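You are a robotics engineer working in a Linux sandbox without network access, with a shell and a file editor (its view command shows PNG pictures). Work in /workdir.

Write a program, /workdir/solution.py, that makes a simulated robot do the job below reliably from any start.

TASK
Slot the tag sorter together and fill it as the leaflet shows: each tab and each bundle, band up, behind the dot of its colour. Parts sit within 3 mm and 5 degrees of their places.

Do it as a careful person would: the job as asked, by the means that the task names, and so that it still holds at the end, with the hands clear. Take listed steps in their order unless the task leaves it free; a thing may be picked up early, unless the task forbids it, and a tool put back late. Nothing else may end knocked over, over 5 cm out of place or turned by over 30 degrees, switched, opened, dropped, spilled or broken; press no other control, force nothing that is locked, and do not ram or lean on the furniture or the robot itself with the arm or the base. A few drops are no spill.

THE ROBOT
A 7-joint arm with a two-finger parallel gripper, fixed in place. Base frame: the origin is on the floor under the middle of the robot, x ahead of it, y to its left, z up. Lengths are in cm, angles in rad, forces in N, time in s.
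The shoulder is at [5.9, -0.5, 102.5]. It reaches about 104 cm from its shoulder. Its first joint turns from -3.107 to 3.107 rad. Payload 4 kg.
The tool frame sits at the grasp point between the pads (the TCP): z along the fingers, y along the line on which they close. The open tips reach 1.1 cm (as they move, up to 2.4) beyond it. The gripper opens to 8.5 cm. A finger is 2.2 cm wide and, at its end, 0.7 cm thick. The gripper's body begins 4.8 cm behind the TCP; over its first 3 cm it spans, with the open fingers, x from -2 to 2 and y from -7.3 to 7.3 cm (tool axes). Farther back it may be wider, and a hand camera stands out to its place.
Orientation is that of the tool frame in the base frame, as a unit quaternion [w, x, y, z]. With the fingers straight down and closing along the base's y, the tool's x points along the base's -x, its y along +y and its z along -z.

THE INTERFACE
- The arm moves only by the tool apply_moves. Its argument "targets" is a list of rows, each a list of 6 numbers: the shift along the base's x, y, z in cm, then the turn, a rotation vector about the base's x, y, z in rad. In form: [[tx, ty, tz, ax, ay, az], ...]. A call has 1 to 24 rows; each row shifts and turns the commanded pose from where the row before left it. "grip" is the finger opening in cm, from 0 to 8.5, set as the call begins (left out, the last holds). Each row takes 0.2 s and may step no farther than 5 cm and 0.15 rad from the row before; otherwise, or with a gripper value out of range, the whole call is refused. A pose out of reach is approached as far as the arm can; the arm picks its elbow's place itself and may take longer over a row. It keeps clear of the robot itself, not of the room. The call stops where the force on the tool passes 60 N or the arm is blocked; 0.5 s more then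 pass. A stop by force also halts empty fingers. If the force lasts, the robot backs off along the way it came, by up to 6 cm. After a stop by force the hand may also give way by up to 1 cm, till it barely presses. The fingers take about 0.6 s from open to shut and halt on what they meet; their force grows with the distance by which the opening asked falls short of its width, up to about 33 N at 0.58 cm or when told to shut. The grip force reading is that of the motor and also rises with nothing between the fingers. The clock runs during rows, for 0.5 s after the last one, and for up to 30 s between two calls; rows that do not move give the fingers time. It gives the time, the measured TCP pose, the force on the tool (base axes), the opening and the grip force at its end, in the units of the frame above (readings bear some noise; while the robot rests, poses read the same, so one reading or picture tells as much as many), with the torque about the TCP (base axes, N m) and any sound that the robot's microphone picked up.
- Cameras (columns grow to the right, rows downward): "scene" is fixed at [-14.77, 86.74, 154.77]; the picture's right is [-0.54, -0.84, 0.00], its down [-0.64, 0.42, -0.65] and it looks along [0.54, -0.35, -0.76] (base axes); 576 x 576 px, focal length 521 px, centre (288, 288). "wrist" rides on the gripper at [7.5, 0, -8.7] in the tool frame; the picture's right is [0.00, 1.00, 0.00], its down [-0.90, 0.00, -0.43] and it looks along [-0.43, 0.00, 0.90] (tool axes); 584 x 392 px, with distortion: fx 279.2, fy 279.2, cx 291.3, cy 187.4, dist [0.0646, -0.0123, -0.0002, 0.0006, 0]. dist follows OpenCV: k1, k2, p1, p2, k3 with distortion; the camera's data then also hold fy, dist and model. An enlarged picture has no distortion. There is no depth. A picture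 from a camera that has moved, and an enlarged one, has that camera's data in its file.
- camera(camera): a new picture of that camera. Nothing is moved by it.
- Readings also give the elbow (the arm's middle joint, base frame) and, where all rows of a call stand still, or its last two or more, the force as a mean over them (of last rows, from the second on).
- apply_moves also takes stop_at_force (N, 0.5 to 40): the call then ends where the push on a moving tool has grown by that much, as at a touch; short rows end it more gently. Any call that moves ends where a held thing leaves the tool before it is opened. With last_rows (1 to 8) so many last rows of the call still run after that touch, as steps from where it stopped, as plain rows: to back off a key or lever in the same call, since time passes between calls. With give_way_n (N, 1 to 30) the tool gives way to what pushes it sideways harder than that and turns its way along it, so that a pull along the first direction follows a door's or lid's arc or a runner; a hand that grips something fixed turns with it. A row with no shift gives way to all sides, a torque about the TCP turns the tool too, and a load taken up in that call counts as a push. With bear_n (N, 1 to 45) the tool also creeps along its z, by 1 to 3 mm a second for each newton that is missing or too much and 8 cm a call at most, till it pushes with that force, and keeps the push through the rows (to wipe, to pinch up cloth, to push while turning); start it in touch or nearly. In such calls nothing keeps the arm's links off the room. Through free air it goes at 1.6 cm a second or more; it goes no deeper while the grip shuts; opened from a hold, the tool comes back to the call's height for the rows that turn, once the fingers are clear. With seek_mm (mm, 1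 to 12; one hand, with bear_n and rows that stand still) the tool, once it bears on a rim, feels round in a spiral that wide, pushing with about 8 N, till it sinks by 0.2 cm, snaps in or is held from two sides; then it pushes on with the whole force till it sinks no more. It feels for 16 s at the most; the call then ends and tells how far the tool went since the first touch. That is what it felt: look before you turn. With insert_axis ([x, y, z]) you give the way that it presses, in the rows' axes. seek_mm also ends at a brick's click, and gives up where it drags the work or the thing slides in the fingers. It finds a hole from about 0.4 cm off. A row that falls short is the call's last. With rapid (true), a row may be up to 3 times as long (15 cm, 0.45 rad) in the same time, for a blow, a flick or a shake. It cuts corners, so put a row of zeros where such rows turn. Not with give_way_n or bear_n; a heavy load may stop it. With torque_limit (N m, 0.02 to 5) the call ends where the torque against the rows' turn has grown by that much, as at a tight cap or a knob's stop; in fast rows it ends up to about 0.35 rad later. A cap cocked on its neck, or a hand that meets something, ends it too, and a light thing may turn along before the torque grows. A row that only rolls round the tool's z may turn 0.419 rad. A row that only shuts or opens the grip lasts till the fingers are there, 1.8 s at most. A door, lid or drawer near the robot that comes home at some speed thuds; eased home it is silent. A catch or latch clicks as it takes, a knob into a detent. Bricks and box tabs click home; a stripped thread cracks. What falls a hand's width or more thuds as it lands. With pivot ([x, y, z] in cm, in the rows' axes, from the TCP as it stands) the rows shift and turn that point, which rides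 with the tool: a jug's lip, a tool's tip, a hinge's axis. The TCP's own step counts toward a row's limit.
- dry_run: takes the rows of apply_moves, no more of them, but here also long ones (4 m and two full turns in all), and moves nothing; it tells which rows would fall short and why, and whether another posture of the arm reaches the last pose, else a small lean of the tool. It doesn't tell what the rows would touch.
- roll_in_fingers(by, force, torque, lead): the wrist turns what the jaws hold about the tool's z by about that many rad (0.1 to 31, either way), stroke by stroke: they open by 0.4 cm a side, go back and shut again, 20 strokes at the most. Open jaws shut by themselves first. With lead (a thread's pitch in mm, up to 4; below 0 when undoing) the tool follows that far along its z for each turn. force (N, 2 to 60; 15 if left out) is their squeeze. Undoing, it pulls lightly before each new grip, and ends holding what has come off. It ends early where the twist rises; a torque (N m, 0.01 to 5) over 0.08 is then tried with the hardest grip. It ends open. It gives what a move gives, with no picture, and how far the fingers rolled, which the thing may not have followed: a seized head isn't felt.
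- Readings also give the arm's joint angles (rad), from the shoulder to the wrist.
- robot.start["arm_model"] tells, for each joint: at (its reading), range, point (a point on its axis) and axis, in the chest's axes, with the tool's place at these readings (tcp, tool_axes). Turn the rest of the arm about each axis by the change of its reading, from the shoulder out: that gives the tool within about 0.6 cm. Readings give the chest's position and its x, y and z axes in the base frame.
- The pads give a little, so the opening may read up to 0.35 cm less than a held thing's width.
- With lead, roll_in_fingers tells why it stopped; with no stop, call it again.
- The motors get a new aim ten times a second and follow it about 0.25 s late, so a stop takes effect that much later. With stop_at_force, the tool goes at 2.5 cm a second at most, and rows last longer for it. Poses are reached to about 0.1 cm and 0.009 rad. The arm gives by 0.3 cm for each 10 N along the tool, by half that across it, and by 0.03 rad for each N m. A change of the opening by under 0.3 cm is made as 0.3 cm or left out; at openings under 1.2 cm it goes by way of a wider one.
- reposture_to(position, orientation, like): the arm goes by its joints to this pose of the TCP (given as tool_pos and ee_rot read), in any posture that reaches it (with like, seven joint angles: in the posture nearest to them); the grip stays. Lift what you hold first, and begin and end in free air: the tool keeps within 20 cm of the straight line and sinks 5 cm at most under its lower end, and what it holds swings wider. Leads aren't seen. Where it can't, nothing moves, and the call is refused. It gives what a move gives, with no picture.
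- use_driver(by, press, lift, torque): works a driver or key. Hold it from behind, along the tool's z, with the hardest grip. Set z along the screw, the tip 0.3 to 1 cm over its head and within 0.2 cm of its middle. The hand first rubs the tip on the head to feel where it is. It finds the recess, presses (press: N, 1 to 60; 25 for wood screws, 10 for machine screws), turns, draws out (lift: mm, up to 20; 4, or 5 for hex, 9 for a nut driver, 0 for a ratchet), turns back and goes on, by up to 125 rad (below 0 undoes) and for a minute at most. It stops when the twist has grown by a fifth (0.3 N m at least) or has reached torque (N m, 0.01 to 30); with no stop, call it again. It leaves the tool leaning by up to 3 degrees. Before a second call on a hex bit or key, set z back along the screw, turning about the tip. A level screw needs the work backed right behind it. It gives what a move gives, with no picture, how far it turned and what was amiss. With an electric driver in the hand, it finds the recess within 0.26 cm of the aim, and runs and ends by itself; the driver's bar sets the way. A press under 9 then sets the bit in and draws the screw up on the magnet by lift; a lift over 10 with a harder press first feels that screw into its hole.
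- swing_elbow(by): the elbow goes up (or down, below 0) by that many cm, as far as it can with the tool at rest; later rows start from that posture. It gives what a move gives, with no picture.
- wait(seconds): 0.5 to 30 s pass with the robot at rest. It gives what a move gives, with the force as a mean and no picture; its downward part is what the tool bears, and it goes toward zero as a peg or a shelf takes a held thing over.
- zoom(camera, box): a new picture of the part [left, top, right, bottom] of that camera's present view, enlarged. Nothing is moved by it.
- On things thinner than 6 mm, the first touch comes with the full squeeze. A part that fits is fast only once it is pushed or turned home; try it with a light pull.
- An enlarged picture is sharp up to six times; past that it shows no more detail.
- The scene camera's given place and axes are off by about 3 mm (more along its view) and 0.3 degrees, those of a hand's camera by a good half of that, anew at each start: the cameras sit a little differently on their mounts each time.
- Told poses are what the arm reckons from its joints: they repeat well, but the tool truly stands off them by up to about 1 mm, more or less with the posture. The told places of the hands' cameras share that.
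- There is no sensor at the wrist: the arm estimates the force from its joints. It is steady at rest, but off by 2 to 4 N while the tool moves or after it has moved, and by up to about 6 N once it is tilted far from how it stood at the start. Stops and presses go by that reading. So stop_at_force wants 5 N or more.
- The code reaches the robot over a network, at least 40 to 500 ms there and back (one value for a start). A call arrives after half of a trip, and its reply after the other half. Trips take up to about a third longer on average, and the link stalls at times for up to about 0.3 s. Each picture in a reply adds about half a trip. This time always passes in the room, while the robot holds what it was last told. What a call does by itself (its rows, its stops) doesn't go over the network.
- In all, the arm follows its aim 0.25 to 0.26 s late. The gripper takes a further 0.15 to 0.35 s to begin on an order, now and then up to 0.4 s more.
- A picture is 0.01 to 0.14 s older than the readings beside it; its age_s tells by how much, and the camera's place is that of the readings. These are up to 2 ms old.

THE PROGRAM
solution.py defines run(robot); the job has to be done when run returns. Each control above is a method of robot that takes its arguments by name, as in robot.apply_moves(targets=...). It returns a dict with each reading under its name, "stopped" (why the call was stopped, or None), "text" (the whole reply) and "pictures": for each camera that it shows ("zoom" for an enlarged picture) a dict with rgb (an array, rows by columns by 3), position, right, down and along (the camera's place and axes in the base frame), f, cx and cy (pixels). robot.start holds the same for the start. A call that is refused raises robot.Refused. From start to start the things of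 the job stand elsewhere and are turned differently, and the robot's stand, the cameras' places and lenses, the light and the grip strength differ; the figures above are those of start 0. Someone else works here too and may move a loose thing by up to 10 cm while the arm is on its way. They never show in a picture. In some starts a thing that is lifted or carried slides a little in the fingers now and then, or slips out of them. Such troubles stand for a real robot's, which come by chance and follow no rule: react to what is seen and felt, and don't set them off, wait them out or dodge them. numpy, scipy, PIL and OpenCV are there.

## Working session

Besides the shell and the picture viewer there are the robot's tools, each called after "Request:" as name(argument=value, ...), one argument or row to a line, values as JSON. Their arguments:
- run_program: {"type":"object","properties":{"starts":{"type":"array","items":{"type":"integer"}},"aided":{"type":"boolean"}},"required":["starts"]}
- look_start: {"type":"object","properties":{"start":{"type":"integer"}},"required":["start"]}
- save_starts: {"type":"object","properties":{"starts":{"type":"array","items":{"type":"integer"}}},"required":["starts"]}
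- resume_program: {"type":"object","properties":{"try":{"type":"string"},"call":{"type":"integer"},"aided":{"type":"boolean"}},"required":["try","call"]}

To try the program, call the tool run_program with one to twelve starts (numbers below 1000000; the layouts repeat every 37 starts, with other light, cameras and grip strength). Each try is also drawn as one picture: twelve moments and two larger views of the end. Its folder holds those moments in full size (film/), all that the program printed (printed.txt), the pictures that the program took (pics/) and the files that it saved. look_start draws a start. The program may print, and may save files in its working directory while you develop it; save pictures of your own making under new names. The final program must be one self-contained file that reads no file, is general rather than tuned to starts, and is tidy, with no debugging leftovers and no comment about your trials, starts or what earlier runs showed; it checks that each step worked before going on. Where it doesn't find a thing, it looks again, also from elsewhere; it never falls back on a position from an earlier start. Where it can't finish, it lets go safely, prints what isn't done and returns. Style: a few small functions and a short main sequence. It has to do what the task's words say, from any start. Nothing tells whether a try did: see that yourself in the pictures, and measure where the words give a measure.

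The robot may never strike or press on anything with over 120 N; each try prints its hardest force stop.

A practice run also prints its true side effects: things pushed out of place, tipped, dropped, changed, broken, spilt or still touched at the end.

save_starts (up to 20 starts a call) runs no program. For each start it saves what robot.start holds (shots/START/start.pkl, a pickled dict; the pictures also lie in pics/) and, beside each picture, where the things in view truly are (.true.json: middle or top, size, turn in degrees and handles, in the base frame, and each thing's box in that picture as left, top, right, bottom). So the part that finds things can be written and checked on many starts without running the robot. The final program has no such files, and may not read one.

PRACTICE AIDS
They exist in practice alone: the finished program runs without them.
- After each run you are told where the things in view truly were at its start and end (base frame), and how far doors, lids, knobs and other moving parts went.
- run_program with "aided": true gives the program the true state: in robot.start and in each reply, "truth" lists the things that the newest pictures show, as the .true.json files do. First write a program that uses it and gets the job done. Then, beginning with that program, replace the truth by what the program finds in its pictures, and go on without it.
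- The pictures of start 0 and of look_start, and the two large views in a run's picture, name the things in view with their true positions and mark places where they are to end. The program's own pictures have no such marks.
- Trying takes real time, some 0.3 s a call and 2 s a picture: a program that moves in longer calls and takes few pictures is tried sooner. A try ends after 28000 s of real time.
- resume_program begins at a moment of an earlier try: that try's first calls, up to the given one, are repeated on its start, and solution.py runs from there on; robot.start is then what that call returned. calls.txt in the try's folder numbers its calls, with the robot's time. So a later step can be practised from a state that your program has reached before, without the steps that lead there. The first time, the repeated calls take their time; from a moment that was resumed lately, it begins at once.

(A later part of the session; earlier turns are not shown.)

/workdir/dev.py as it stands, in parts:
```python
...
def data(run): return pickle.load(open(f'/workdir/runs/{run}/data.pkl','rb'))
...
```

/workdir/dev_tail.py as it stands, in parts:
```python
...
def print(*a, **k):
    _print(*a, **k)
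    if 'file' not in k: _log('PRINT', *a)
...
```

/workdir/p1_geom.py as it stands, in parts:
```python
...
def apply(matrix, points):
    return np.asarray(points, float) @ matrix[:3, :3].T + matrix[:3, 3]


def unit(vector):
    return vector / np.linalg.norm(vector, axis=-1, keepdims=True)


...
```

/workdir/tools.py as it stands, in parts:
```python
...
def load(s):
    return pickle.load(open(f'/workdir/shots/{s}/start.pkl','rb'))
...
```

```bash
cd /workdir && sed -n 341,640p p4_job.py; cat dev_tail.py dev_drop.py
```

```text
        return next((at for at, tool in itertools.islice(free, 8)
                     if arm.reaches(self.way_to(tool))), None)

    def plan_regrasp(self, part):
        """The pose that gripping turns the part to, the grasp, and the pose to put it down in."""
        middle = apply(part.at, part.kind.shape.foot / 2)
        for skew, margin in ((0, 0.22), (0.3, 0.1), (-0.3, 0.1), (0.6, 0.1), (-0.6, 0.1)):
            at, tried = turned_about(part.at, middle, skew * UP), set()
            for _, grasp, rest in cheapest_first(self.regrasps(part, at)):
                tool, way = at @ inverse(grasp.hold), np.r_[grasp.hold[:3, :3], rest[:3, :3]].tobytes()
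                if way not in tried and self.clearance(part, tool, grasp) > margin:
                    tried.add(way)
                    if self.arm.reaches(self.way_to(tool)):
                        spot = self.free_spot(part, grasp, rest)
                        if spot is not None:
                            return at, grasp, spot
        return None

    def slides(self, part, others):
        """Shifts that would take a fallen part into more open ground, as (cost, shift)."""
        shape = part.kind.shape
        for k, length in itertools.product(range(16), (3, 6)):
            shift = length * (self.mat @ pose(turn=k * np.pi / 8 * UP))[:3, 0]
            way = [pose(shift * share) @ part.at for share in (0.25, 0.5, 0.75, 1)]
            gaps = [room([(shape, at)], others) for at in way]
            x, y, _ = apply(inverse(self.mat) @ way[-1], shape.foot / 2)
            if min(gaps) > -0.15 and abs(x) < 36 and -9.5 < y < 16:
                yield self.rng.uniform(0, 0.6) - min(gaps[-1], 2.5) - length / 10, shift

    def plan_push(self, part):
        """Where to put the shut fingers beside a fallen part, and where to push it to."""
        body, others = [(part.kind.shape, part.at)], self.solids([part]) + self.stands
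        corners = apply(part.at, part.kind.shape.corners)
        middle = corners.mean(0)
        levels = np.arange(self.floor(part) + 0.2, middle[2] + 1, 0.3)
        for (_, shift), turn, level in itertools.product(
                cheapest_first(self.slides(part, others)), (0, 1.57, 0.8, -0.8), levels):
            back = ((middle - corners) @ unit(shift)).max() + 1.7
            way = np.linspace(middle - back * unit(shift), middle + shift - (back - 1) * unit(shift), 6)
            way = [self.arm.leaned(self.arm.neutral(tips) @ pose(-TIP * UP, turn * UP)) for tips in way]
            way = [raised(tool, level - bottom(gripper_at(tool, 0))) for tool in way]
            if (room(hand_at(way[0], 0), body) > 0.2
                    and any(room(gripper_at(tool, 0), body) < -0.1 for tool in way[:4])
                    and all(room(hand_at(tool, 0), others) > 0.1 for tool in way)):
                return way[0], way[-1]
        raise Trouble("the fingers cannot get at it")

    # -- moving a part

    def take(self, part, at, grasp):
        """Grips the part, which that tips to the pose `at`, and lifts it a little."""
        arm = self.arm
        tool = at @ inverse(grasp.hold)
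        before = tool @ pose(-APPROACH * UP)
        hover = raised(before, max(self.overhead - bottom(hand_at(before, grasp.opening)), 0))
        arm.move(arm.leaned(hover), grip=grasp.opening)
        arm.move(before)
        if arm.feel(tool, 10) and offset(arm.tool, tool)[2] > 0.7:
            raise Trouble("the fingers met something on their way round it")
        arm.grip(0)
        if not -0.25 < arm.reading["grip_width"] - grasp.width < 0.25 + grasp.slack:
            raise Trouble("the fingers did not close on its faces")
        x, _, z, _, pitch, _ = offset(tool, arm.tool)
        arm.load, arm.width = part.kind.shape, grasp.width
        arm.hold = inverse(pose((x, 0, z), (0, pitch, 0))) @ grasp.hold
        arm.move(pose(2 * (at[:3, 2] if at[2, 2] > 0.98 else UP)) @ tool, step=0.6)

    def push(self, part, start, end):
        """Pushes a fallen part aside with the shut fingers."""
        arm = self.arm
        arm.move(self.way_to(start)[1], grip=0)
        arm.move(raised(start, 3))
        arm.feel(raised(start, -0.3), 7, step=0.25)
        height = (arm.tool - start)[2, 3] + 0.2
        arm.move(raised(start, height))
        arm.feel(raised(end, height), 15)
        part.at = pose((arm.tool - start)[:3, 3] * (0.8, 0.8, 0)) @ part.at
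        self.rise(self.overhead)
        arm.grip(part.kind.opening)

    def free(self, part):
        """One move towards having a fallen or hemmed-in part upright in the open."""
        self.arm.move(self.way_to(self.arm.neutral(part.at[:3, 3]))[0])
        plan = None if part.stuck else self.plan_regrasp(part)
        part.stuck = plan is not None
        if plan:
            self.stand_up(part, *plan)
        elif part.at[2, 2] < 0.98:
            self.push(part, *self.plan_push(part))
        else:
            raise Trouble("it is hemmed in")
        part.near, part.stuck = apply(part.at, part.kind.shape.foot / 2), False

    def stand_up(self, part, at, grasp, spot):
        """Takes the part and puts it down at `spot`."""
        arm = self.arm
        there = self.way_to(at @ inverse(grasp.hold))
        arm.move(there[1])
        self.take(part, at, grasp)
        tool = spot @ inverse(arm.hold)
        onward = self.way_to(tool)
        for goal in (there[1], there[0], *onward[:2], raised(tool, 1.5)):
            arm.move(goal)
        for height in (0.6, -0.15):
            arm.feel(raised(spot, height) @ inverse(arm.hold), 7, step=0.25)
        self.let_go(part, grasp.opening)
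        for goal in onward[1::-1]:
            arm.move(goal)

    def carry(self, part, goal):
        """Takes the held part to above `goal`, higher than all that stands along the way."""
        arm, shape = self.arm, part.kind.shape
        way = np.linspace(apply(arm.tool, arm.lowest), goal[:3, 3], 30)
        height = 2 + max(at[2, 3] for other, at in self.solids([part])
                         if other.distance(at, way * (1, 1, 0) + at[2, 3] * UP) < shape.length / 2 + 3)
        self.rise(height)
        above = raised(goal, height + shape.height - goal[2, 3])
        arm.move(arm.leaned(above @ inverse(arm.hold)))

    def see_hold(self, view, guess, span, spread):
        """Measures how the part sits in the fingers, as it may have slid."""
        arm = self.arm
        at, quality = fit([(arm.load, HERE)], arm.tool @ guess, [view], span, spread)
        if quality > 0.6:
            arm.hold = inverse(arm.tool) @ at

    def line_up(self, part, nudge, loose):
        """Brings the held part to just over its seat and looks at both; returns the seat."""
        arm = self.arm
        for _ in range(3):
            arm.feel(raised(self.goal(part), part.kind.entry + 1.6) @ inverse(arm.hold), 8)
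            view = arm.look()
            self.see_hold(view, arm.hold @ pose(-0.7 * UP), (0.25, 0.1, 1.2, 0, 0.03 * loose, 0),
                          (0.08, 0.1, 1.0, 0.004, 0.004 + 0.02 * loose, 0.006))
            if self.track([view], [(arm.load, arm.tool @ arm.hold)]):
                seat = self.goal(part) @ pose((*nudge, 0))
                over = raised(seat, part.kind.entry + 0.5 + 0.5 * loose) @ inverse(arm.hold)
                arm.feel(over, 8)
                arm.trim(arm.leaned(over, REACH))
                return seat
            self.regain()
            self.carry(part, self.goal(part))
        raise Trouble("its seat does not look as it should")

    def push_home(self, seat):
        """Lowers the held part into `seat`, rubbing it lengthwise if an end rides up.

        Tells whether it went all the way.
        """
        arm = self.arm
        for rub, slack in ((0, 0.15), (0.25, 0.3)):
            if rub:
                pressed = raised(arm.tool @ arm.hold, -0.5)
                arm.follow([pressed @ pose((x, 0, 0)) @ inverse(arm.hold)
                            for x in rub * np.sin(np.arange(17) * np.pi / 8)], 30)
            arm.feel(raised(seat, -0.8) @ inverse(arm.hold), 12, step=0.35)
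            if (arm.tool @ arm.hold)[2, 3] < seat[2, 3] + slack:
                return True
        return False

    def let_go(self, part, opening):
        """Opens the fingers and draws them back."""
        arm = self.arm
        if arm.load:
            part.at, arm.load = arm.tool @ arm.hold, None
        arm.grip(opening)
        arm.move(arm.leaned(arm.aim @ pose(-APPROACH * UP), REACH), step=1.2)

    def insert(self, part):
        """Seats the held part, shifting it a little after each jam."""
        for attempt, nudge in enumerate([(0, 0), (0, 0), *part.kind.nudges]):
            if self.push_home(self.line_up(part, nudge, attempt > 0)):
                return
        raise Trouble("it jams in its seat")

    def put_back(self, part, source):
        """Stands the held part where it was taken from."""
        self.carry(part, source)
        self.arm.feel(raised(source, -0.5) @ inverse(self.arm.hold), 10)

    # -- checking

    def sits(self, part, at):
        middle = pose(part.kind.shape.foot / 2)
        error = offset(self.goal(part) @ middle, at @ middle)
        return np.linalg.norm(error[:3]) < 0.25 and np.linalg.norm(error[3:]) < 0.07

    def confirm(self, part, views):
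        """Sees whether the part is in its place, with a closer look if the views leave a doubt."""
        goal = self.goal(part)
        at, quality = fit([(part.kind.shape, HERE)], goal, views, (0.3, 0.3, 0, 0, 0, 0),
                          (0.3, 0.3, 0.02, 0.01, 0.005, 0.03), self.solids([part]))
        if quality < 0.7 or np.linalg.norm(offset(goal, at)[:3]) > 0.18:
            at = self.measure(part, goal)
            if at is None:
                at = self.measure(part, raised(goal, part.kind.entry / 2), part.kind.entry / 2 + 0.3)
        part.at, part.seated = at, at is not None and self.sits(part, at)

    def inspect(self, part):
        yaw, tilt = yaw_of(self.goal(part)), 0.4 * self.sorter[:3, 0]
        views = [self.view(self.goal(part)[:3, 3] - 2 * UP, yaw, 20, tilt)]
        if not self.track(views, [(part.kind.shape, self.goal(part))]):
            self.regain()
        self.confirm(part, views)

    def inspect_all(self):
        views = [self.view(apply(self.sorter, (x, 0, 4)), self.ahead, 26, tilt * self.sorter[:3, 0])
                 for x, tilt in ((-11, 0.45), (0, 0.45), (11, 0.45), (11, 0), (0, 0), (-11, 0))]
        if not self.track(views):
            self.regain()
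        for part in self.parts:
            self.confirm(part, views)

    # -- the steps

    def seat(self, part, tipped, grasp):
        self.take(part, tipped, grasp)
        self.carry(part, self.goal(part))
        self.insert(part)
        self.let_go(part, part.kind.opening)
        part.near = None
        self.inspect(part)

    def recover(self, part, source):
        """Empties the hand after a mishap, and notes where to look for the part."""
        arm = self.arm
        if arm.load:
            self.put_back(part, source)
        back = source[:3, 3] - arm.tool[:3, 3]
        part.at, part.near = source, arm.tool[:3, 3] + back * min(0.5, 6 / np.linalg.norm(back))
        self.let_go(part, min(max(arm.reading["grip_width"] + 1, part.kind.opening), 8.5))
        self.rise(self.overhead + 6)
        arm.move(arm.leaned(arm.neutral(arm.aim[:3, 3])))

    def install(self, part):
        """One try at getting the part to its place, or if it has fallen, on to its foot."""
        self.locate(part)
        if part.seated:
            return
        source = part.at
        try:
            plan = self.plan_grasp(part)
            if plan:
                self.seat(part, *plan)
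            else:
                self.free(part)
        except Trouble as trouble:
            print(f"{part}: {trouble}")
            self.recover(part, source)
            self.locate(part)

    def urgency(self, part):
        """First what lies on the base, then free parts, then fallen ones, last hemmed-in ones."""
        if part.at is None:
            return 4, 0
        distance = np.linalg.norm(part.at[:3, 3] - self.arm.shoulder)
        if room([(part.kind.shape, part.at)], [(BASE, raised(self.sorter, h)) for h in (0, 2, 4)]) < 0.2:
            return 0, distance
        if part.at[2, 2] < 0.98:
            return 2, distance
        fingers = gripper_at(*self.next_grasp(part, part.at))[:4]
        return 1 if room(fingers, self.solids([part])) > 0.3 else 3, distance

    def do_step(self, step):
        """Seats all parts of one step of the leaflet; one that keeps failing waits for the others."""
        tries = dict.fromkeys(step, 0)
        while not all(part.seated for part in step):
            part = min((part for part in step if not part.seated),
                       key=lambda part: (tries[part] // 3, *self.urgency(part)))
            tries[part] += 1
            if tries[part] > 12:
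                raise Trouble(f"gave up on the {part}")
            self.install(part)

    def withdraw(self):
        """Leaves the hand empty, above the work and back from it."""
        if self.arm.load:
            self.arm.feel(raised(self.arm.aim, -20), 8)
            self.arm.load = None
            self.arm.grip(BUNDLE.opening)
        if self.sorter is not None:
            self.rise(self.overhead + 8)


def run(robot):
    job = Job(robot)
    try:
        job.prepare()
        for _ in range(3):
            for step in job.steps:
                job.do_step(step)
            job.inspect_all()
            if all(part.seated for part in job.parts):
                break
    except (Trouble, robot.Refused) as trouble:
        print(f"Stopped: {trouble}")
    job.withdraw()
    missing = [str(part) for part in job.parts if not part.seated] if job.parts else ["anything"]
    print(f"Not in place: {', '.join(missing)}" if missing else "The sorter is built and filled.")


# ======================= DEV LOGGING (not in the final program)
import pickle, functools, traceback, time as _t
np.set_printoptions(precision=2, suppress=True, linewidth=200)
_LOG = open('log.txt', 'w'); _D = []; _J = [None]; _stack = []
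def _log(*a):
    print('%6.1f' % _J[0].arm.reading['time_s'] if _J[0] else '', ' ' * len(_stack), *a, file=_LOG, flush=True)
def _d6(a, b):
    o = offset(a, b); return np.r_[o[:3], np.degrees(o[3:])]
def _wrap(cls, name, after=None, before=False):
    f = getattr(cls, name)
    @functools.wraps(f)
    def g(self, *a, **k):
        if before: _log(name.upper(), *[x for x in a if isinstance(x, Part)])
        _stack.append(name)
        try: r = f(self, *a, **k)
        finally: _stack.pop()
        if after: after(self, r, *a, **k)
        return r
    setattr(cls, name, g)
_init = Job.__init__
def _i(self, robot): _init(self, robot); _J[0] = self
Job.__init__ = _i
_zoom = [None]
def _look(self, v, *a):
    r = self.reading; p = dict(self.reply['pictures']['zoom']); p['rgb'] = cv2.imencode('.png', np.asarray(p['rgb']))[1]; j = _J[0]
    _D.append(dict(tag='/'.join(_stack), pic=p, tool=self.tool, mount=self.mount, cast=v.cast, width=r['grip_width'], truth=self.reply.get('truth'), before=_B[0], t=r['time_s'],
                   q=r['joint angles'], elbow=r['elbow'], hold=self.hold if self.load else None, sorter=j.sorter, parts=[(str(q), q.at, q.seated) for q in j.parts]))
_wrap(Arm, 'look', _look)
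_B = [None]; _look0 = Arm.look
def _l(self, *a): _B[0] = self.tool; return _look0(self, *a)
Arm.look = _l
_fit = fit
def fit(pieces, start, views, span, spread, *a, **k):
    at, q = _fit(pieces, start, views, span, spread, *a, **k)
    if 'candidates' not in _stack and 'hunt' not in _stack: _log('fit', _stack[-1], 'pic', len(_D) - 1, _d6(start, at), 'q %.2f' % q)
    return at, q
def _rows(self, ok, path, **o):
    r = self.reading
    if not ok or np.abs(offset(path[-1], self.tool)[:3]).max() > .2:
        t = [l for l in r['text'].split('\n') if 'reach' in l]
        _log('rows', _stack[-2:], str(r['stopped'])[:40], t[0][:90] if t else '', 'left', _d6(self.tool, path[-1])[:3], 'F', r['force'], 'w', r['grip_width'], *(['q', r['joint angles'], 'elbow', r['elbow'], 'tcp', r['tool_pos'], str(r['stopped'])[15:90]] if r['stopped'] and 'force' not in r['stopped'] else []))
_wrap(Arm, 'run_rows', _rows)
_wrap(Arm, 'trim', lambda s, r, goal: _log('trim', _d6(goal, s.tool)))
def _truth(self):
    T = self.reading.get('truth')
    if not T or not self.load: return ''
    at = self.tool @ self.hold; c = apply(at, self.load.foot / 2)
    x = min((x for x in T if 'centre' in x), key=lambda x: np.linalg.norm(x['centre'] - c))
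    return ('truth', x['name'], (x['centre'] - c) @ at[:3, :3], x.get('tilt'))
def _push(self, ok, seat): _log('push', ok, _d6(seat, self.arm.tool @ self.arm.hold), *_truth(self.arm))
_wrap(Job, 'push_home', _push)
_wrap(Job, 'see_hold', lambda s, r, *a: _log('hold', *_truth(s.arm)) if _truth(s.arm) else None)
_wrap(Job, 'take', lambda s, r, p, *a: _log('took', 'w', s.arm.reading['grip_width'], 'pitch %.0f' % np.degrees(np.arcsin(s.arm.hold[0, 2])), 'roll %.1f' % np.degrees(np.arcsin(s.arm.tool[2, 1])), *_truth(s.arm)))
_wrap(Job, 'prepare', lambda s, r: _log('mount', _d6(MOUNT, s.arm.mount), 'sorter', s.sorter[:3, 3], '%.2f' % np.degrees(yaw_of(s.sorter)), s.order, 'cast', s.arm.cast))
_wrap(Job, 'find_parts', lambda s, r, v: _log('found', *['%s(%.1f,%.1f,%.1f)' % (str(p)[:3], *offset(s.sorter, p.at)[:3]) if p.at is not None else 'NO ' + str(p) for p in s.parts if not p.seated]))
_wrap(Job, 'confirm', lambda s, r, p, v: None if p.seated else _log('NOT SEATED', p, None if p.at is None else _d6(s.goal(p), p.at)))
def _where(s, p, at): return '' if at is None else 'uvz %s up %s' % (offset(s.mat, at @ pose(p.kind.shape.foot / 2))[:3], at[2, :3])
_Q = [[], []]
_wrap(Job, 'hunt', lambda s, r, p, pt: _log('HUNT', p, 'at', apply(inverse(s.mat), pt)[:2], 'pic', len(_D) - 1, '->', _where(s, p, r), 'wide', _Q[0], 'last', np.array(_Q[1][-(4 if p.kind is TAB else 2):])))
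_ff = find_fallen; _ms = marks_share; _bw = best_way_up
def find_fallen(*a):
    r = _ff(*a); _Q[0] = np.array([q for q, _ in r[:3]]); return r
def marks_share(*a):
    r = _ms(*a); _Q[1].append(r); return r
def _pr(s, r, p):
    if r is None: return _log('REGRASP none')
    at, g, spot = r; t = at @ inverse(g.hold); d = spot @ inverse(g.hold)
    _log('REGRASP w %.1f open %.1f skew %.1f tilt %.0f->%.0f twist %.1f->%.1f' % (g.width, g.opening, np.linalg.norm(offset(at, p.at)[3:]), np.degrees(np.arccos(-t[2, 2])), np.degrees(np.arccos(-d[2, 2])), s.arm.twist(t), s.arm.twist(d)), 'area %.2f' % [a for a, h, _ in pinches(p.kind.shape) if h is g.hold][0], 'to', _where(s, p, spot))
_wrap(Job, 'plan_regrasp', _pr)
_wrap(Job, 'plan_grasp', lambda s, r, p: _log('NARROW', r[1].opening) if r and r[1].opening != p.kind.opening else None)
_wrap(Arm, 'reaches', lambda s, r, p: None if r else _log('dry no'))
_wrap(Job, 'stand_up', before=True); _wrap(Job, 'free')
_wrap(Job, 'push', lambda s, r, p, a, b: _log('DRAG', p, 'tilt %.0f' % np.degrees(np.arccos(-a[2, 2] * .99999)), 'to', _where(s, p, p.at)))
_g = Arm.grip
def _grip(s, o):
    _g(s, o)
    if o == 0 and 'stand_up' in _stack: _log('GRIP', s.reading['grip_width'])
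Arm.grip = _grip
_lg = Job.let_go
def _let(self, part, o):
    if 'stand_up' in _stack: _log('RELEASE', *_truth(self.arm), 'F', self.arm.reading['force'])
    _lg(self, part, o)
Job.let_go = _let
for _n in ('install', 'regain', 'put_back', 'inspect_all', 'survey_views', 'find_sorter'): _wrap(Job, _n, before=True)
for _n in ('measure', 'track', 'candidates', 'carry', 'line_up', 'let_go', 'inspect'): _wrap(Job, _n)
for _n in ('move', 'feel'): _wrap(Arm, _n)
_print = print
def print(*a, **k):
    _print(*a, **k)
    if 'file' not in k: _log('PRINT', *a)
_run = run
def run(robot):
    t = _t.process_time()
    try: _run(robot)
    except Exception: _log(traceback.format_exc()); raise
    finally:
        _log('cpu %.0f s, %d pictures' % (_t.process_time() - t, len(_D))); pickle.dump(_D, open('data.pkl', 'wb'))

# ======================= DEV: injected drops
_P = dict(wall=0.0, divider=0.25, tab=0.4, bundle=0.3); _COLLECT = False
_rng = [None]; _dropped = set(); _carry = Job.carry
def _c(self, part, goal):
    arm = self.arm
    if _rng[0] is None: _rng[0] = np.random.default_rng(int(abs(self.sorter[0, 3] * 1e6)) % 100000)
    rng = _rng[0]
    if part in _dropped or _stack[-1] != 'install' or rng.random() > _P[part.kind.name]: return _carry(self, part, goal)
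    _dropped.add(part); moves = []; move = Arm.move; aim = arm.aim
    def fake(s, g, **k): moves.extend(s.path_to(g, 0.5)[1:]); s.aim = g
    Arm.move = fake; _carry(self, part, goal); Arm.move = move; arm.aim = aim
    up = sum(np.linalg.norm((m - aim)[:2, 3]) < 0.3 for m in moves)
    n = min(int(rng.uniform(0.6 * up, up + 24)), len(moves) - 1)
    if n > up: arm.move(moves[up])
    t = moves[n]; t = arm.leaned(turned_about(t, apply(t, arm.lowest), (*rng.normal(0, 0.08, 2), 0)), REACH)
    arm.move(t); _log('DROP', part, 'at', offset(self.sorter, arm.tool @ arm.hold)[:3])
    arm.grip(part.kind.shape.thickness + 1.2); arm.run_rows(arm.path_to(moves[min(n + 8, len(moves) - 1)], 3.3), grip=0); arm.grip(0)
    if _COLLECT:
        arm.load = None; p = apply(t, TIP * UP); p[2] = self.sorter[2, 3]
        part.at = None; _stack.append('lost:' + str(part)); self.views_round(p); _stack.pop(); _D[-1]['point'] = p
        part.seated = True; part.place = raised(part.place, -60); raise _Skip()
    arm.check_hold()
Job.carry = _c
class _Skip(Exception): pass
_install = Job.install
def _in(self, part):
    try: _install(self, part)
    except _Skip: pass
Job.install = _in
if _COLLECT: Job.inspect_all = lambda self: None
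_forced = set(); _free = Job.free; _r2 = np.random.default_rng(1)
def _f(self, part):
    if part not in _forced and part.at[2, 2] < 0.98 and _r2.random() < _FORCE: part.stuck = True
    _forced.add(part); _free(self, part)
Job.free = _f; _FORCE = 0.5
```

```bash
cd /workdir && ls runs | tail -12; grep -h -A6 DRAG runs/022_*/log.txt | grep -E "DRAG|HUNT|rows" | cut -c1-190 | head -50; cat rec.py
```

```text
021_start25
021_start26
021_start27
021_start28
021_start29
022_start27
022_start30
022_start31
022_start32
022_start33
022_start35
023_start32
 472.5    DRAG divider tilt 0 to uvz [-25.83   7.68   0.87] up [-0.05  0.98 -0.18]
 528.7   HUNT divider at [-25.83   7.68] pic 79 -> uvz [-23.69   3.48   0.16] up [-0.  1.  0.] wide [0.94 0.94 0.93] last [0.74 0.28]
 595.5   HUNT divider at [-22.93   5.87] pic 91 -> uvz [-23.71   3.48   0.17] up [0. 1. 0.] wide [0.96 0.96 0.96] last [0.83 0.27]
import sys,re
# python3 rec.py RUN_startS [t0 t1]: recovery story, one line per event
L=open(f'/workdir/runs/{sys.argv[1]}/log.txt').read().split('\n'); t0,t1=map(float,sys.argv[2:4] or (0,1e9)); last=''
for l in L:
    s=re.sub(r'\s+',' ',l.strip()).replace('[ ','[').replace(' ]',']')
    try: t=float(s.split()[0])
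    except Exception: t=t0
    if not t0<=t<=t1: continue
    s=s.split(' ',1)[-1]
    if s.startswith('HUNT'): s=re.sub(r' at \[.*?\]| wide.*(?= last)' if 'uvz' in s else r' last.*','',s)
    elif s.startswith('REGRASP'): s=re.sub(r' open \S+| twist \S+| up \[.*','',s)
    elif s.startswith(('DRAG','DROP','NARROW','NOT SEA','push False','REGAIN','Trace')) or s.startswith('PRINT') and 'slipped' not in s: pass
    elif s.startswith('RELEASE'): s=re.sub(r' F .*','',s)
    elif 'left th' in s: s='LEFT '+s[:30]
    else: continue
    if s[:60]!=last[:60]: print('%4.0f'%t,s[:140])
    last=s
```

```bash
cd /workdir && grep -l DRAG runs/022_*/log.txt; python3 rec.py $(basename $(dirname $(grep -l DRAG runs/022_*/log.txt))) 300 700; cat tmp/e1.py; cat pv.py
```

```text
runs/022_start35/log.txt
 321 DROP divider at [-24.62 -0.03 13.15]
 387 HUNT divider pic 55 -> uvz [-23.69 2.67 0.88] up [-0.05 0.98 -0.18] last [0.79 0.3]
 447 HUNT divider pic 67 -> uvz [-23.69 2.69 0.87] up [-0.05 0.98 -0.18] last [0.78 0.29]
 452 REGRASP none
 472 DRAG divider tilt 0 to uvz [-25.83 7.68 0.87] up [-0.05 0.98 -0.18]
 529 HUNT divider pic 79 -> uvz [-23.69 3.48 0.16] up [-0. 1. 0.] last [0.74 0.28]
 534 REGRASP none
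 534 PRINT divider: the fingers cannot get at it
 596 HUNT divider pic 91 -> uvz [-23.71 3.48 0.17] up [0. 1. 0.] last [0.83 0.27]
 655 HUNT divider pic 103 -> uvz [-23.71 3.48 0.18] up [0. 1. 0.01] last [0.8 0.28]
 660 REGRASP none
 660 PRINT divider: the fingers cannot get at it
# offline planner: python3 tmp/e1.py RUN:pic:name ...
import pickle,sys,time,os
for f in ('p1_geom','p2_vision','p3_arm','p4_job'): exec(open(f'/workdir/{f}.py').read())
np.set_printoptions(precision=2,suppress=True,linewidth=170)
class R:
    start=pickle.load(open('shots/0/start.pkl','rb')); n=0
    def dry_run(self,targets): R.n+=1; return dict(text='')
_C={}
def job_of(r,i,name):
    if r not in _C: _C.clear(); _C[r]=pickle.load(open(f'runs/{r}/data.pkl','rb'))
    D=_C[r]; d=D[i+1]
    d0=[x for x in D if x['parts'] and x['parts'][0][1] is not None][0]
    j=Job(R()); j.steps=leaflet([n.split()[0] for n,_,_ in d0['parts'] if n.endswith('tab')]); j.sorter=d0['sorter']
    for p,(n,at,se) in zip(j.parts,d0['parts']): p.at=at
    j.map_stands(); j.sorter=d['sorter']
    for p,(n,at,se) in zip(j.parts,d['parts']): p.at=at; p.seated=se
    me=min((p for p in j.parts if str(p)==name and p.at is not None and not p.seated),key=lambda p:p.at[2,2])
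    return j,me
def report(j,p):
    t=time.process_time(); plan=j.plan_grasp(p)
    head='%-10s up %s uv %s'%(p,p.at[2,:3],offset(j.mat,p.at@pose(p.kind.shape.foot/2))[:3])
    if plan: print(head,'DIRECT pitch %.0f open %.1f'%(np.degrees(np.arcsin(plan[1].hold[0,2])),plan[1].opening),flush=True); return
    try:
        plan=None if os.environ.get('DRAG') else j.plan_regrasp(p)
        if plan is None:
            a,b=j.plan_push(p); print(head,'DRAG',(b-a)[:3,3]@j.mat[:3,:3],'level %.2f'%(bottom(gripper_at(a,0))-j.mat[2,3]),'z',a[:3,2]@j.arm.neutral(a[:3,3])[:3,:3],'%.0fs'%(time.process_time()-t),flush=True); return
        at,g,spot=plan; tool=at@inverse(g.hold); dn=spot@inverse(g.hold)
        print(head,'w %.1f open %.1f tilt %.0f->%.0f twist %.1f->%.1f room %.2f'%(g.width,g.opening,np.degrees(np.arccos(-tool[2,2]*.99999)),np.degrees(np.arccos(-dn[2,2]*.99999)),j.arm.twist(tool),j.arm.twist(dn),j.clearance(p,tool,g)),'upright' if spot[2,2]>.9 else 'LYING',offset(j.mat,spot)[:2],'%.0fs'%(time.process_time()-t),flush=True)
        return spot
    except Trouble as e: print(head,e,'%.0fs'%(time.process_time()-t),flush=True)
if __name__=='__main__':
  for a in sys.argv[1:]:
    r,i,n=a.split(':'); report(*job_of(r,int(i),n))
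# python3 pv.py RUN i j k ... : montage of the dev pictures
import sys,pickle,cv2,numpy as np
D=pickle.load(open(f'/workdir/runs/{sys.argv[1]}/data.pkl','rb'))
ims=[]
for i in map(int,sys.argv[2:]):
    im=cv2.imdecode(D[i]['pic']['rgb'],1)[...,::-1]; im=np.ascontiguousarray(cv2.resize(im,(640,int(640*im.shape[0]/im.shape[1])),interpolation=cv2.INTER_AREA))
    cv2.putText(im,f"{i} {D[i]['tag'][-30:]} t={D[i]['t']:.0f}",(4,16),0,.5,(0,255,255),1); ims.append(im)
h=max(i.shape[0] for i in ims); ims=[np.pad(i,((0,h-i.shape[0]),(0,0),(0,0))) for i in ims]
if len(ims)%2 and len(ims)>1: ims.append(ims[0]*0)
out=ims[0] if len(ims)==1 else np.vstack([np.hstack(ims[k:k+2]) for k in range(0,len(ims),2)])
cv2.imwrite('/workdir/tmp/m1.png',out)
```

```bash
cd /workdir && grep -h "blocked" runs/*/log.txt | cut -c1-260 | awk '!s[substr($0,8,60)]++' | head -14; cat runs/023_start32/printed.txt | cut -c1-220 | head -30
```

```text
 143.9     rows ['measure', 'move'] stopped in row 9: the arm was blocked (a  left [ 2.98 -1.07 -0.38] F [0.0, -0.2, 1.4] w 2.0
 143.9   PRINT divider: the arm was stopped: stopped in row 9: the arm was blocked (arm near the robot's body); the commanded pose is now the measured one
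   0.9    rows ['prepare', 'move'] stopped in row 2: the arm was blocked (a  left [ 0.02  0.02 -0.02] F [-1.4, 0.7, 1.5] w 2.19 q [1.403, 0.223, -0.525, 1.557, 0.113, 1.391, 1.187] elbow [8.1, 8.79, 143.61] tcp [-3.61, 37.44, 107.06] 2: the arm was blocked (ar
   0.9  PRINT Stopped: the arm was stopped: stopped in row 2: the arm was blocked (arm near the robot's body); the commanded pose is now the measured one
[-3.63, 37.46, 107.08] [1.403, 0.223, -0.525, 1.557, 0.113, 1.391, 1.204]
twist DRY every row is in reach
    1.1 stopped in row 2: the arm was blocked (arm near the robot's body); the commanded pose is now the measured one [-3.59, 37.45, 107.07] [1.403, 0.223, -0.524, 1.557, 0.113, 1.391, 1.178]
again DRY every row is in reach
    2.3 stopped in row 2: the arm was blocked (arm near the robot's body); the commanded pose is now the measured one [-3.56, 37.43, 107.05] [1.405, 0.225, -0.52, 1.557, 0.112, 1.391, 1.138]
back DRY every row is in reach
    3.7 None [-3.58, 37.41, 107.07] [1.365, 0.23, -0.574, 1.557, 0.126, 1.393, 1.421]
out DRY every row is in reach
    6.1 None [0.4, 45.38, 107.12] [1.344, 0.403, -0.541, 1.33, 0.204, 1.463, 1.503]
twist DRY every row is in reach
    8.2 None [0.35, 45.35, 107.16] [1.414, 0.387, -0.426, 1.328, 0.155, 1.459, 0.946]
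```

```bash
cd /workdir && cat > tmp/f1.py <<'E'
import pickle,glob,numpy as np
for f in ('p1_geom',): exec(open(f'/workdir/{f}.py').read())
sh=np.array([5.9,-.5,102.5]); X=[]
for r in sorted(glob.glob('runs/02[012]_*')):
    try: D=pickle.load(open(r+'/data.pkl','rb'))
    except Exception: continue
    for i,d in enumerate(D):
        t=d['tool']; w=apply(t,-WRIST*UP); s=np.linalg.norm(w-sh); out=unit((t[:3,3]-sh)*(1,1,0))
        X.append((r,i,s,d['q'],np.arcsin(t[:3,2]@out),d['tag']))
pickle.dump(X,open('tmp/q.pkl','wb'))
for lo in range(22,50,3):
    Y=[x for x in X if lo<=x[2]<lo+3 and '022_start27' not in x[0]]
    if Y: q=np.array([x[3] for x in Y]); print(lo,len(Y),'j6 min %.2f'%q[:,5].min(),'j3 absmax %.2f'%np.abs(q[:,2]).max(),'j2 min %.2f'%q[:,1].min(),'j4 max %.2f'%q[:,3].max(),set(x[5].split('/')[-1] for x in Y))
for r in sorted(set(x[0] for x in X)):
    q=np.array([x[3] for x in X if x[0]==r]); print(r[5:],len(q),q.min(0).round(1),q.max(0).round(1))
E
python3 tmp/f1.py
```

```text
22 237 j6 min -1.15 j3 absmax 1.55 j2 min 0.14 j4 max 2.54 {'hunt'}
25 192 j6 min -0.92 j3 absmax 1.46 j2 min 0.07 j4 max 2.52 {'hunt'}
28 184 j6 min -1.42 j3 absmax 1.67 j2 min 0.14 j4 max 2.44 {'hunt', 'measure'}
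31 190 j6 min -0.28 j3 absmax 2.52 j2 min 0.02 j4 max 2.33 {'hunt', 'measure', 'inspect', 'inspect_all'}
34 208 j6 min -1.32 j3 absmax 2.54 j2 min 0.13 j4 max 2.25 {'inspect', 'measure', 'inspect_all', 'survey_views', 'hunt', 'prepare'}
37 317 j6 min -1.24 j3 absmax 2.56 j2 min 0.22 j4 max 2.15 {'hunt', 'measure', 'inspect', 'inspect_all'}
40 282 j6 min -1.22 j3 absmax 1.66 j2 min 0.25 j4 max 2.05 {'inspect', 'measure', 'inspect_all', 'hunt', 'prepare'}
43 250 j6 min -1.41 j3 absmax 1.63 j2 min 0.02 j4 max 1.94 {'hunt', 'measure', 'inspect_all', 'stand_up', 'survey_views', 'find_sorter', 'inspect', 'prepare'}
46 439 j6 min -1.49 j3 absmax 1.60 j2 min 0.10 j4 max 1.83 {'hunt', 'measure', 'line_up', 'inspect_all', 'survey_views', 'find_sorter', 'inspect', 'prepare'}
49 322 j6 min -1.67 j3 absmax 1.57 j2 min 0.20 j4 max 1.74 {'hunt', 'measure', 'line_up', 'inspect_all', 'stand_up', 'survey_views', 'find_sorter', 'inspect', 'prepare'}
020_start23 459 [-0.6  0.2 -1.5  0.3 -2.1 -0.3 -1.7] [1.9 1.4 0.9 2.5 2.  2.  1.8]
020_start24 337 [-0.8  0.3 -1.5  0.3 -2.1 -0.3 -2.3] [1.9 1.4 0.9 2.5 2.  2.  1.9]
020_start25 266 [-1.2  0.  -2.6  0.3 -1.9 -0.3 -1.8] [1.7 1.8 0.8 2.5 2.1 2.1 3.1]
020_start26 251 [ 0.3  0.4 -1.5  0.3 -1.2 -0.2 -2.3] [1.8 1.4 0.9 2.  1.9 1.8 1.7]
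020_start27 171 [-0.5  0.2 -1.4  0.3 -2.1 -0.4 -2.5] [1.7 1.4 0.8 2.5 2.  2.  1.7]
020_start28 730 [-1.   0.2 -1.8  0.4 -2.5 -2.  -1.8] [1.7 1.7 0.5 2.5 2.  2.  3.1]
021_start23 375 [-1.   0.1 -1.5  0.3 -1.9 -0.3 -1.8] [1.9 1.4 1.  2.5 2.  2.  1.6]
021_start25 200 [-1.4  0.  -1.7  0.4 -2.  -0.4 -1.8] [1.7 1.2 1.4 2.5 1.9 2.  1.5]
021_start26 252 [-0.4  0.2 -1.5  0.3 -2.  -0.3 -3.1] [1.9 1.3 1.6 2.5 2.  2.  2.5]
021_start27 366 [-0.4  0.2 -1.5  0.4 -1.6 -0.4 -1.7] [1.7 1.2 0.8 2.5 2.  1.9 1.7]
021_start28 184 [-1.2  0.1 -1.5  0.4 -1.7 -0.3 -1.8] [1.6 1.2 0.6 2.5 2.  1.9 2.5]
021_start29 429 [-0.9  0.2 -1.6  0.3 -2.1 -0.4 -1.7] [1.8 1.4 1.3 2.5 2.  2.1 2.2]
022_start27 206 [-0.8  0.2 -1.9  0.4 -2.7 -2.  -1.3] [1.7 1.4 0.8 2.5 2.  1.9 3.1]
022_start30 394 [-0.5  0.1 -1.4  0.4 -2.1 -0.4 -1.9] [1.8 1.1 1.1 2.5 2.  2.  1.7]
022_start31 412 [-0.7  0.1 -1.8  0.3 -2.3 -2.1 -2.5] [1.9 1.4 1.  2.5 2.1 2.  3.1]
022_start33 320 [-1.2  0.1 -1.6  0.3 -2.7 -2.  -1.7] [1.7 1.3 0.9 2.5 2.  2.  3.1]
022_start35 308 [ 0.2  0.4 -1.4  0.3 -1.8 -0.2 -2.3] [1.7 1.4 1.  2.  1.9 1.7 1.7]
```

```bash
cd /workdir && cat > tmp/f2.py <<'E'
import pickle,numpy as np
np.set_printoptions(precision=1,suppress=True)
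X=pickle.load(open('tmp/q.pkl','rb')); seen=set()
for k,x in enumerate(X):
    q=np.array(x[3])
    if x[0] not in seen and (q[5]<-0.6 or abs(q[2])>1.9):
        seen.add(x[0]); print(x[0])
        for y in X[k-3:k+2]: print('  ',y[1],'s %.0f out %.2f'%(y[2],y[4]),np.array(y[3]),y[5][-14:])
Y=[x for x in X if '022_start35' in x[0] or '021_start23' in x[0]]
from collections import Counter
print(Counter((x[5].split('/')[-1],int(x[2]//10*10)) for x in Y if x[3][5]<0.15))
E
python3 tmp/f2.py
```

```text
runs/020_start25
   173 s 72 out -0.37 [ 0.3  1.1 -0.3  0.4  0.2  2.  -0.1] install/hunt
   174 s 55 out 0.00 [ 0.6  0.7 -0.7  1.5  0.5  1.2  0.9] nstall/line_up
   175 s 39 out 0.39 [ 0.6  0.3 -0.6  2.1  0.7  0.6  0.6] nstall/inspect
   176 s 38 out 0.26 [-0.4  1.8 -2.6  2.1  1.4  2.1  3.1] install/hunt
   177 s 38 out 0.26 [-0.4  1.8 -2.6  2.1  1.4  2.1  3.1] install/hunt
runs/020_start28
   57 s 72 out -0.22 [ 1.3  1.1  0.1  0.5 -0.   1.8  0. ] install/hunt
   58 s 60 out 0.06 [ 0.9  0.8 -0.   1.2 -0.6  1.3 -0.3] install/hunt
   59 s 30 out 0.71 [ 0.6  0.5 -0.4  2.3 -2.2  0.4  1.5] install/hunt
   60 s 45 out 0.37 [ 0.5  0.8 -1.3  1.8 -2.  -0.9  2.2] install/hunt
   61 s 30 out 0.71 [ 1.   0.7 -1.   2.3 -1.3 -1.2  2.1] install/hunt
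runs/022_start27
   133 s 69 out -0.24 [ 1.3  1.  -0.1  0.7  0.1  1.7 -0. ] install/hunt
   134 s 57 out 0.04 [ 0.7  0.7 -0.1  1.4 -0.5  1.2 -0.3] install/hunt
   135 s 26 out 0.70 [ 0.4  0.5 -0.5  2.5 -2.2  0.5  1.7] install/hunt
   136 s 41 out 0.37 [ 0.4  0.7 -1.3  2.  -2.  -0.9  2.1] install/hunt
   137 s 26 out 0.71 [ 1.1  0.7 -1.   2.5 -1.3 -1.2  1.9] install/hunt
runs/022_start31
   297 s 72 out -0.24 [ 1.3  1.1  0.   0.4 -0.   1.9  0. ] install/hunt
   298 s 60 out 0.05 [ 0.8  0.8 -0.1  1.3 -0.6  1.3 -0.3] install/hunt
   299 s 29 out 0.70 [ 0.   1.1 -1.4  2.4 -1.  -0.5  0.6] install/hunt
   300 s 44 out 0.38 [ 0.5  0.8 -1.3  1.9 -2.  -0.9  2.2] install/hunt
   301 s 29 out 0.71 [ 1.   0.7 -1.   2.4 -1.2 -1.2  2. ] install/hunt
runs/022_start33
   73 s 65 out -0.25 [ 1.3  0.8 -0.2  1.   0.1  1.6 -0.1] install/hunt
   74 s 53 out 0.04 [ 0.7  0.7 -0.2  1.6 -0.5  1.1 -0.2] install/hunt
   75 s 24 out 0.66 [-0.2  1.  -1.5  2.5 -1.1 -0.5  0.6] install/hunt
   76 s 36 out 0.37 [ 0.4  0.7 -1.4  2.1 -2.  -0.9  2. ] install/hunt
   77 s 25 out 0.63 [ 1.   0.6 -1.2  2.5 -1.4 -1.2  1.8] install/hunt
Counter({('hunt', 20): 10, ('hunt', 40): 9, ('hunt', 30): 8})
```

```bash
cd /workdir && cat tmp/e2.py; for c in 022_start35:283:divider 022_start31:387:divider 022_start30:381:divider; do (timeout 500 python3 tmp/e2.py $c 2>&1 | cut -c1-200 | head -12 > tmp/o_${c%%:*}.txt &) ; done; sleep 100; tail -n 12 tmp/o_022*.txt; nproc
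```

```text
__name__='x'; exec(open('tmp/e1.py').read())
r,i,n=sys.argv[1].split(':'); j,p=job_of(r,int(i),n)
print('floor',j.floor(p)-j.mat[2,3],apply(inverse(j.mat)@p.at,p.kind.shape.corners)[::2].round(1).tolist())
L=cheapest_first(j.regrasps(p,p.at)); print(len(L)); k=0
for c,g,rest in L:
    tool=p.at@inverse(g.hold); cl=j.clearance(p,tool,g)
    if cl>0.1:
        k+=1; print('%.2f'%cl,g.width,rest[2,2].round(1),j.free_spot(p,g,rest) is not None)
        if k>5: break
==> tmp/o_022_start30.txt <==
floor 0.0 [[-8.5, -1.4, 1.8], [-8.5, -1.7, 2.0], [-15.5, -1.4, 1.8], [-15.5, -1.7, 2.0]]
1887

==> tmp/o_022_start31.txt <==
floor 0.0 [[-19.7, -3.9, 0.2], [-19.7, -4.1, 0.5], [-26.7, -3.9, 0.2], [-26.7, -4.1, 0.5]]
421

==> tmp/o_022_start35.txt <==
floor 0.0 [[-20.9, -0.0, -0.0], [-20.9, -0.0, 0.4], [-27.7, 1.4, -0.1], [-27.7, 1.4, 0.3]]
18
2
```

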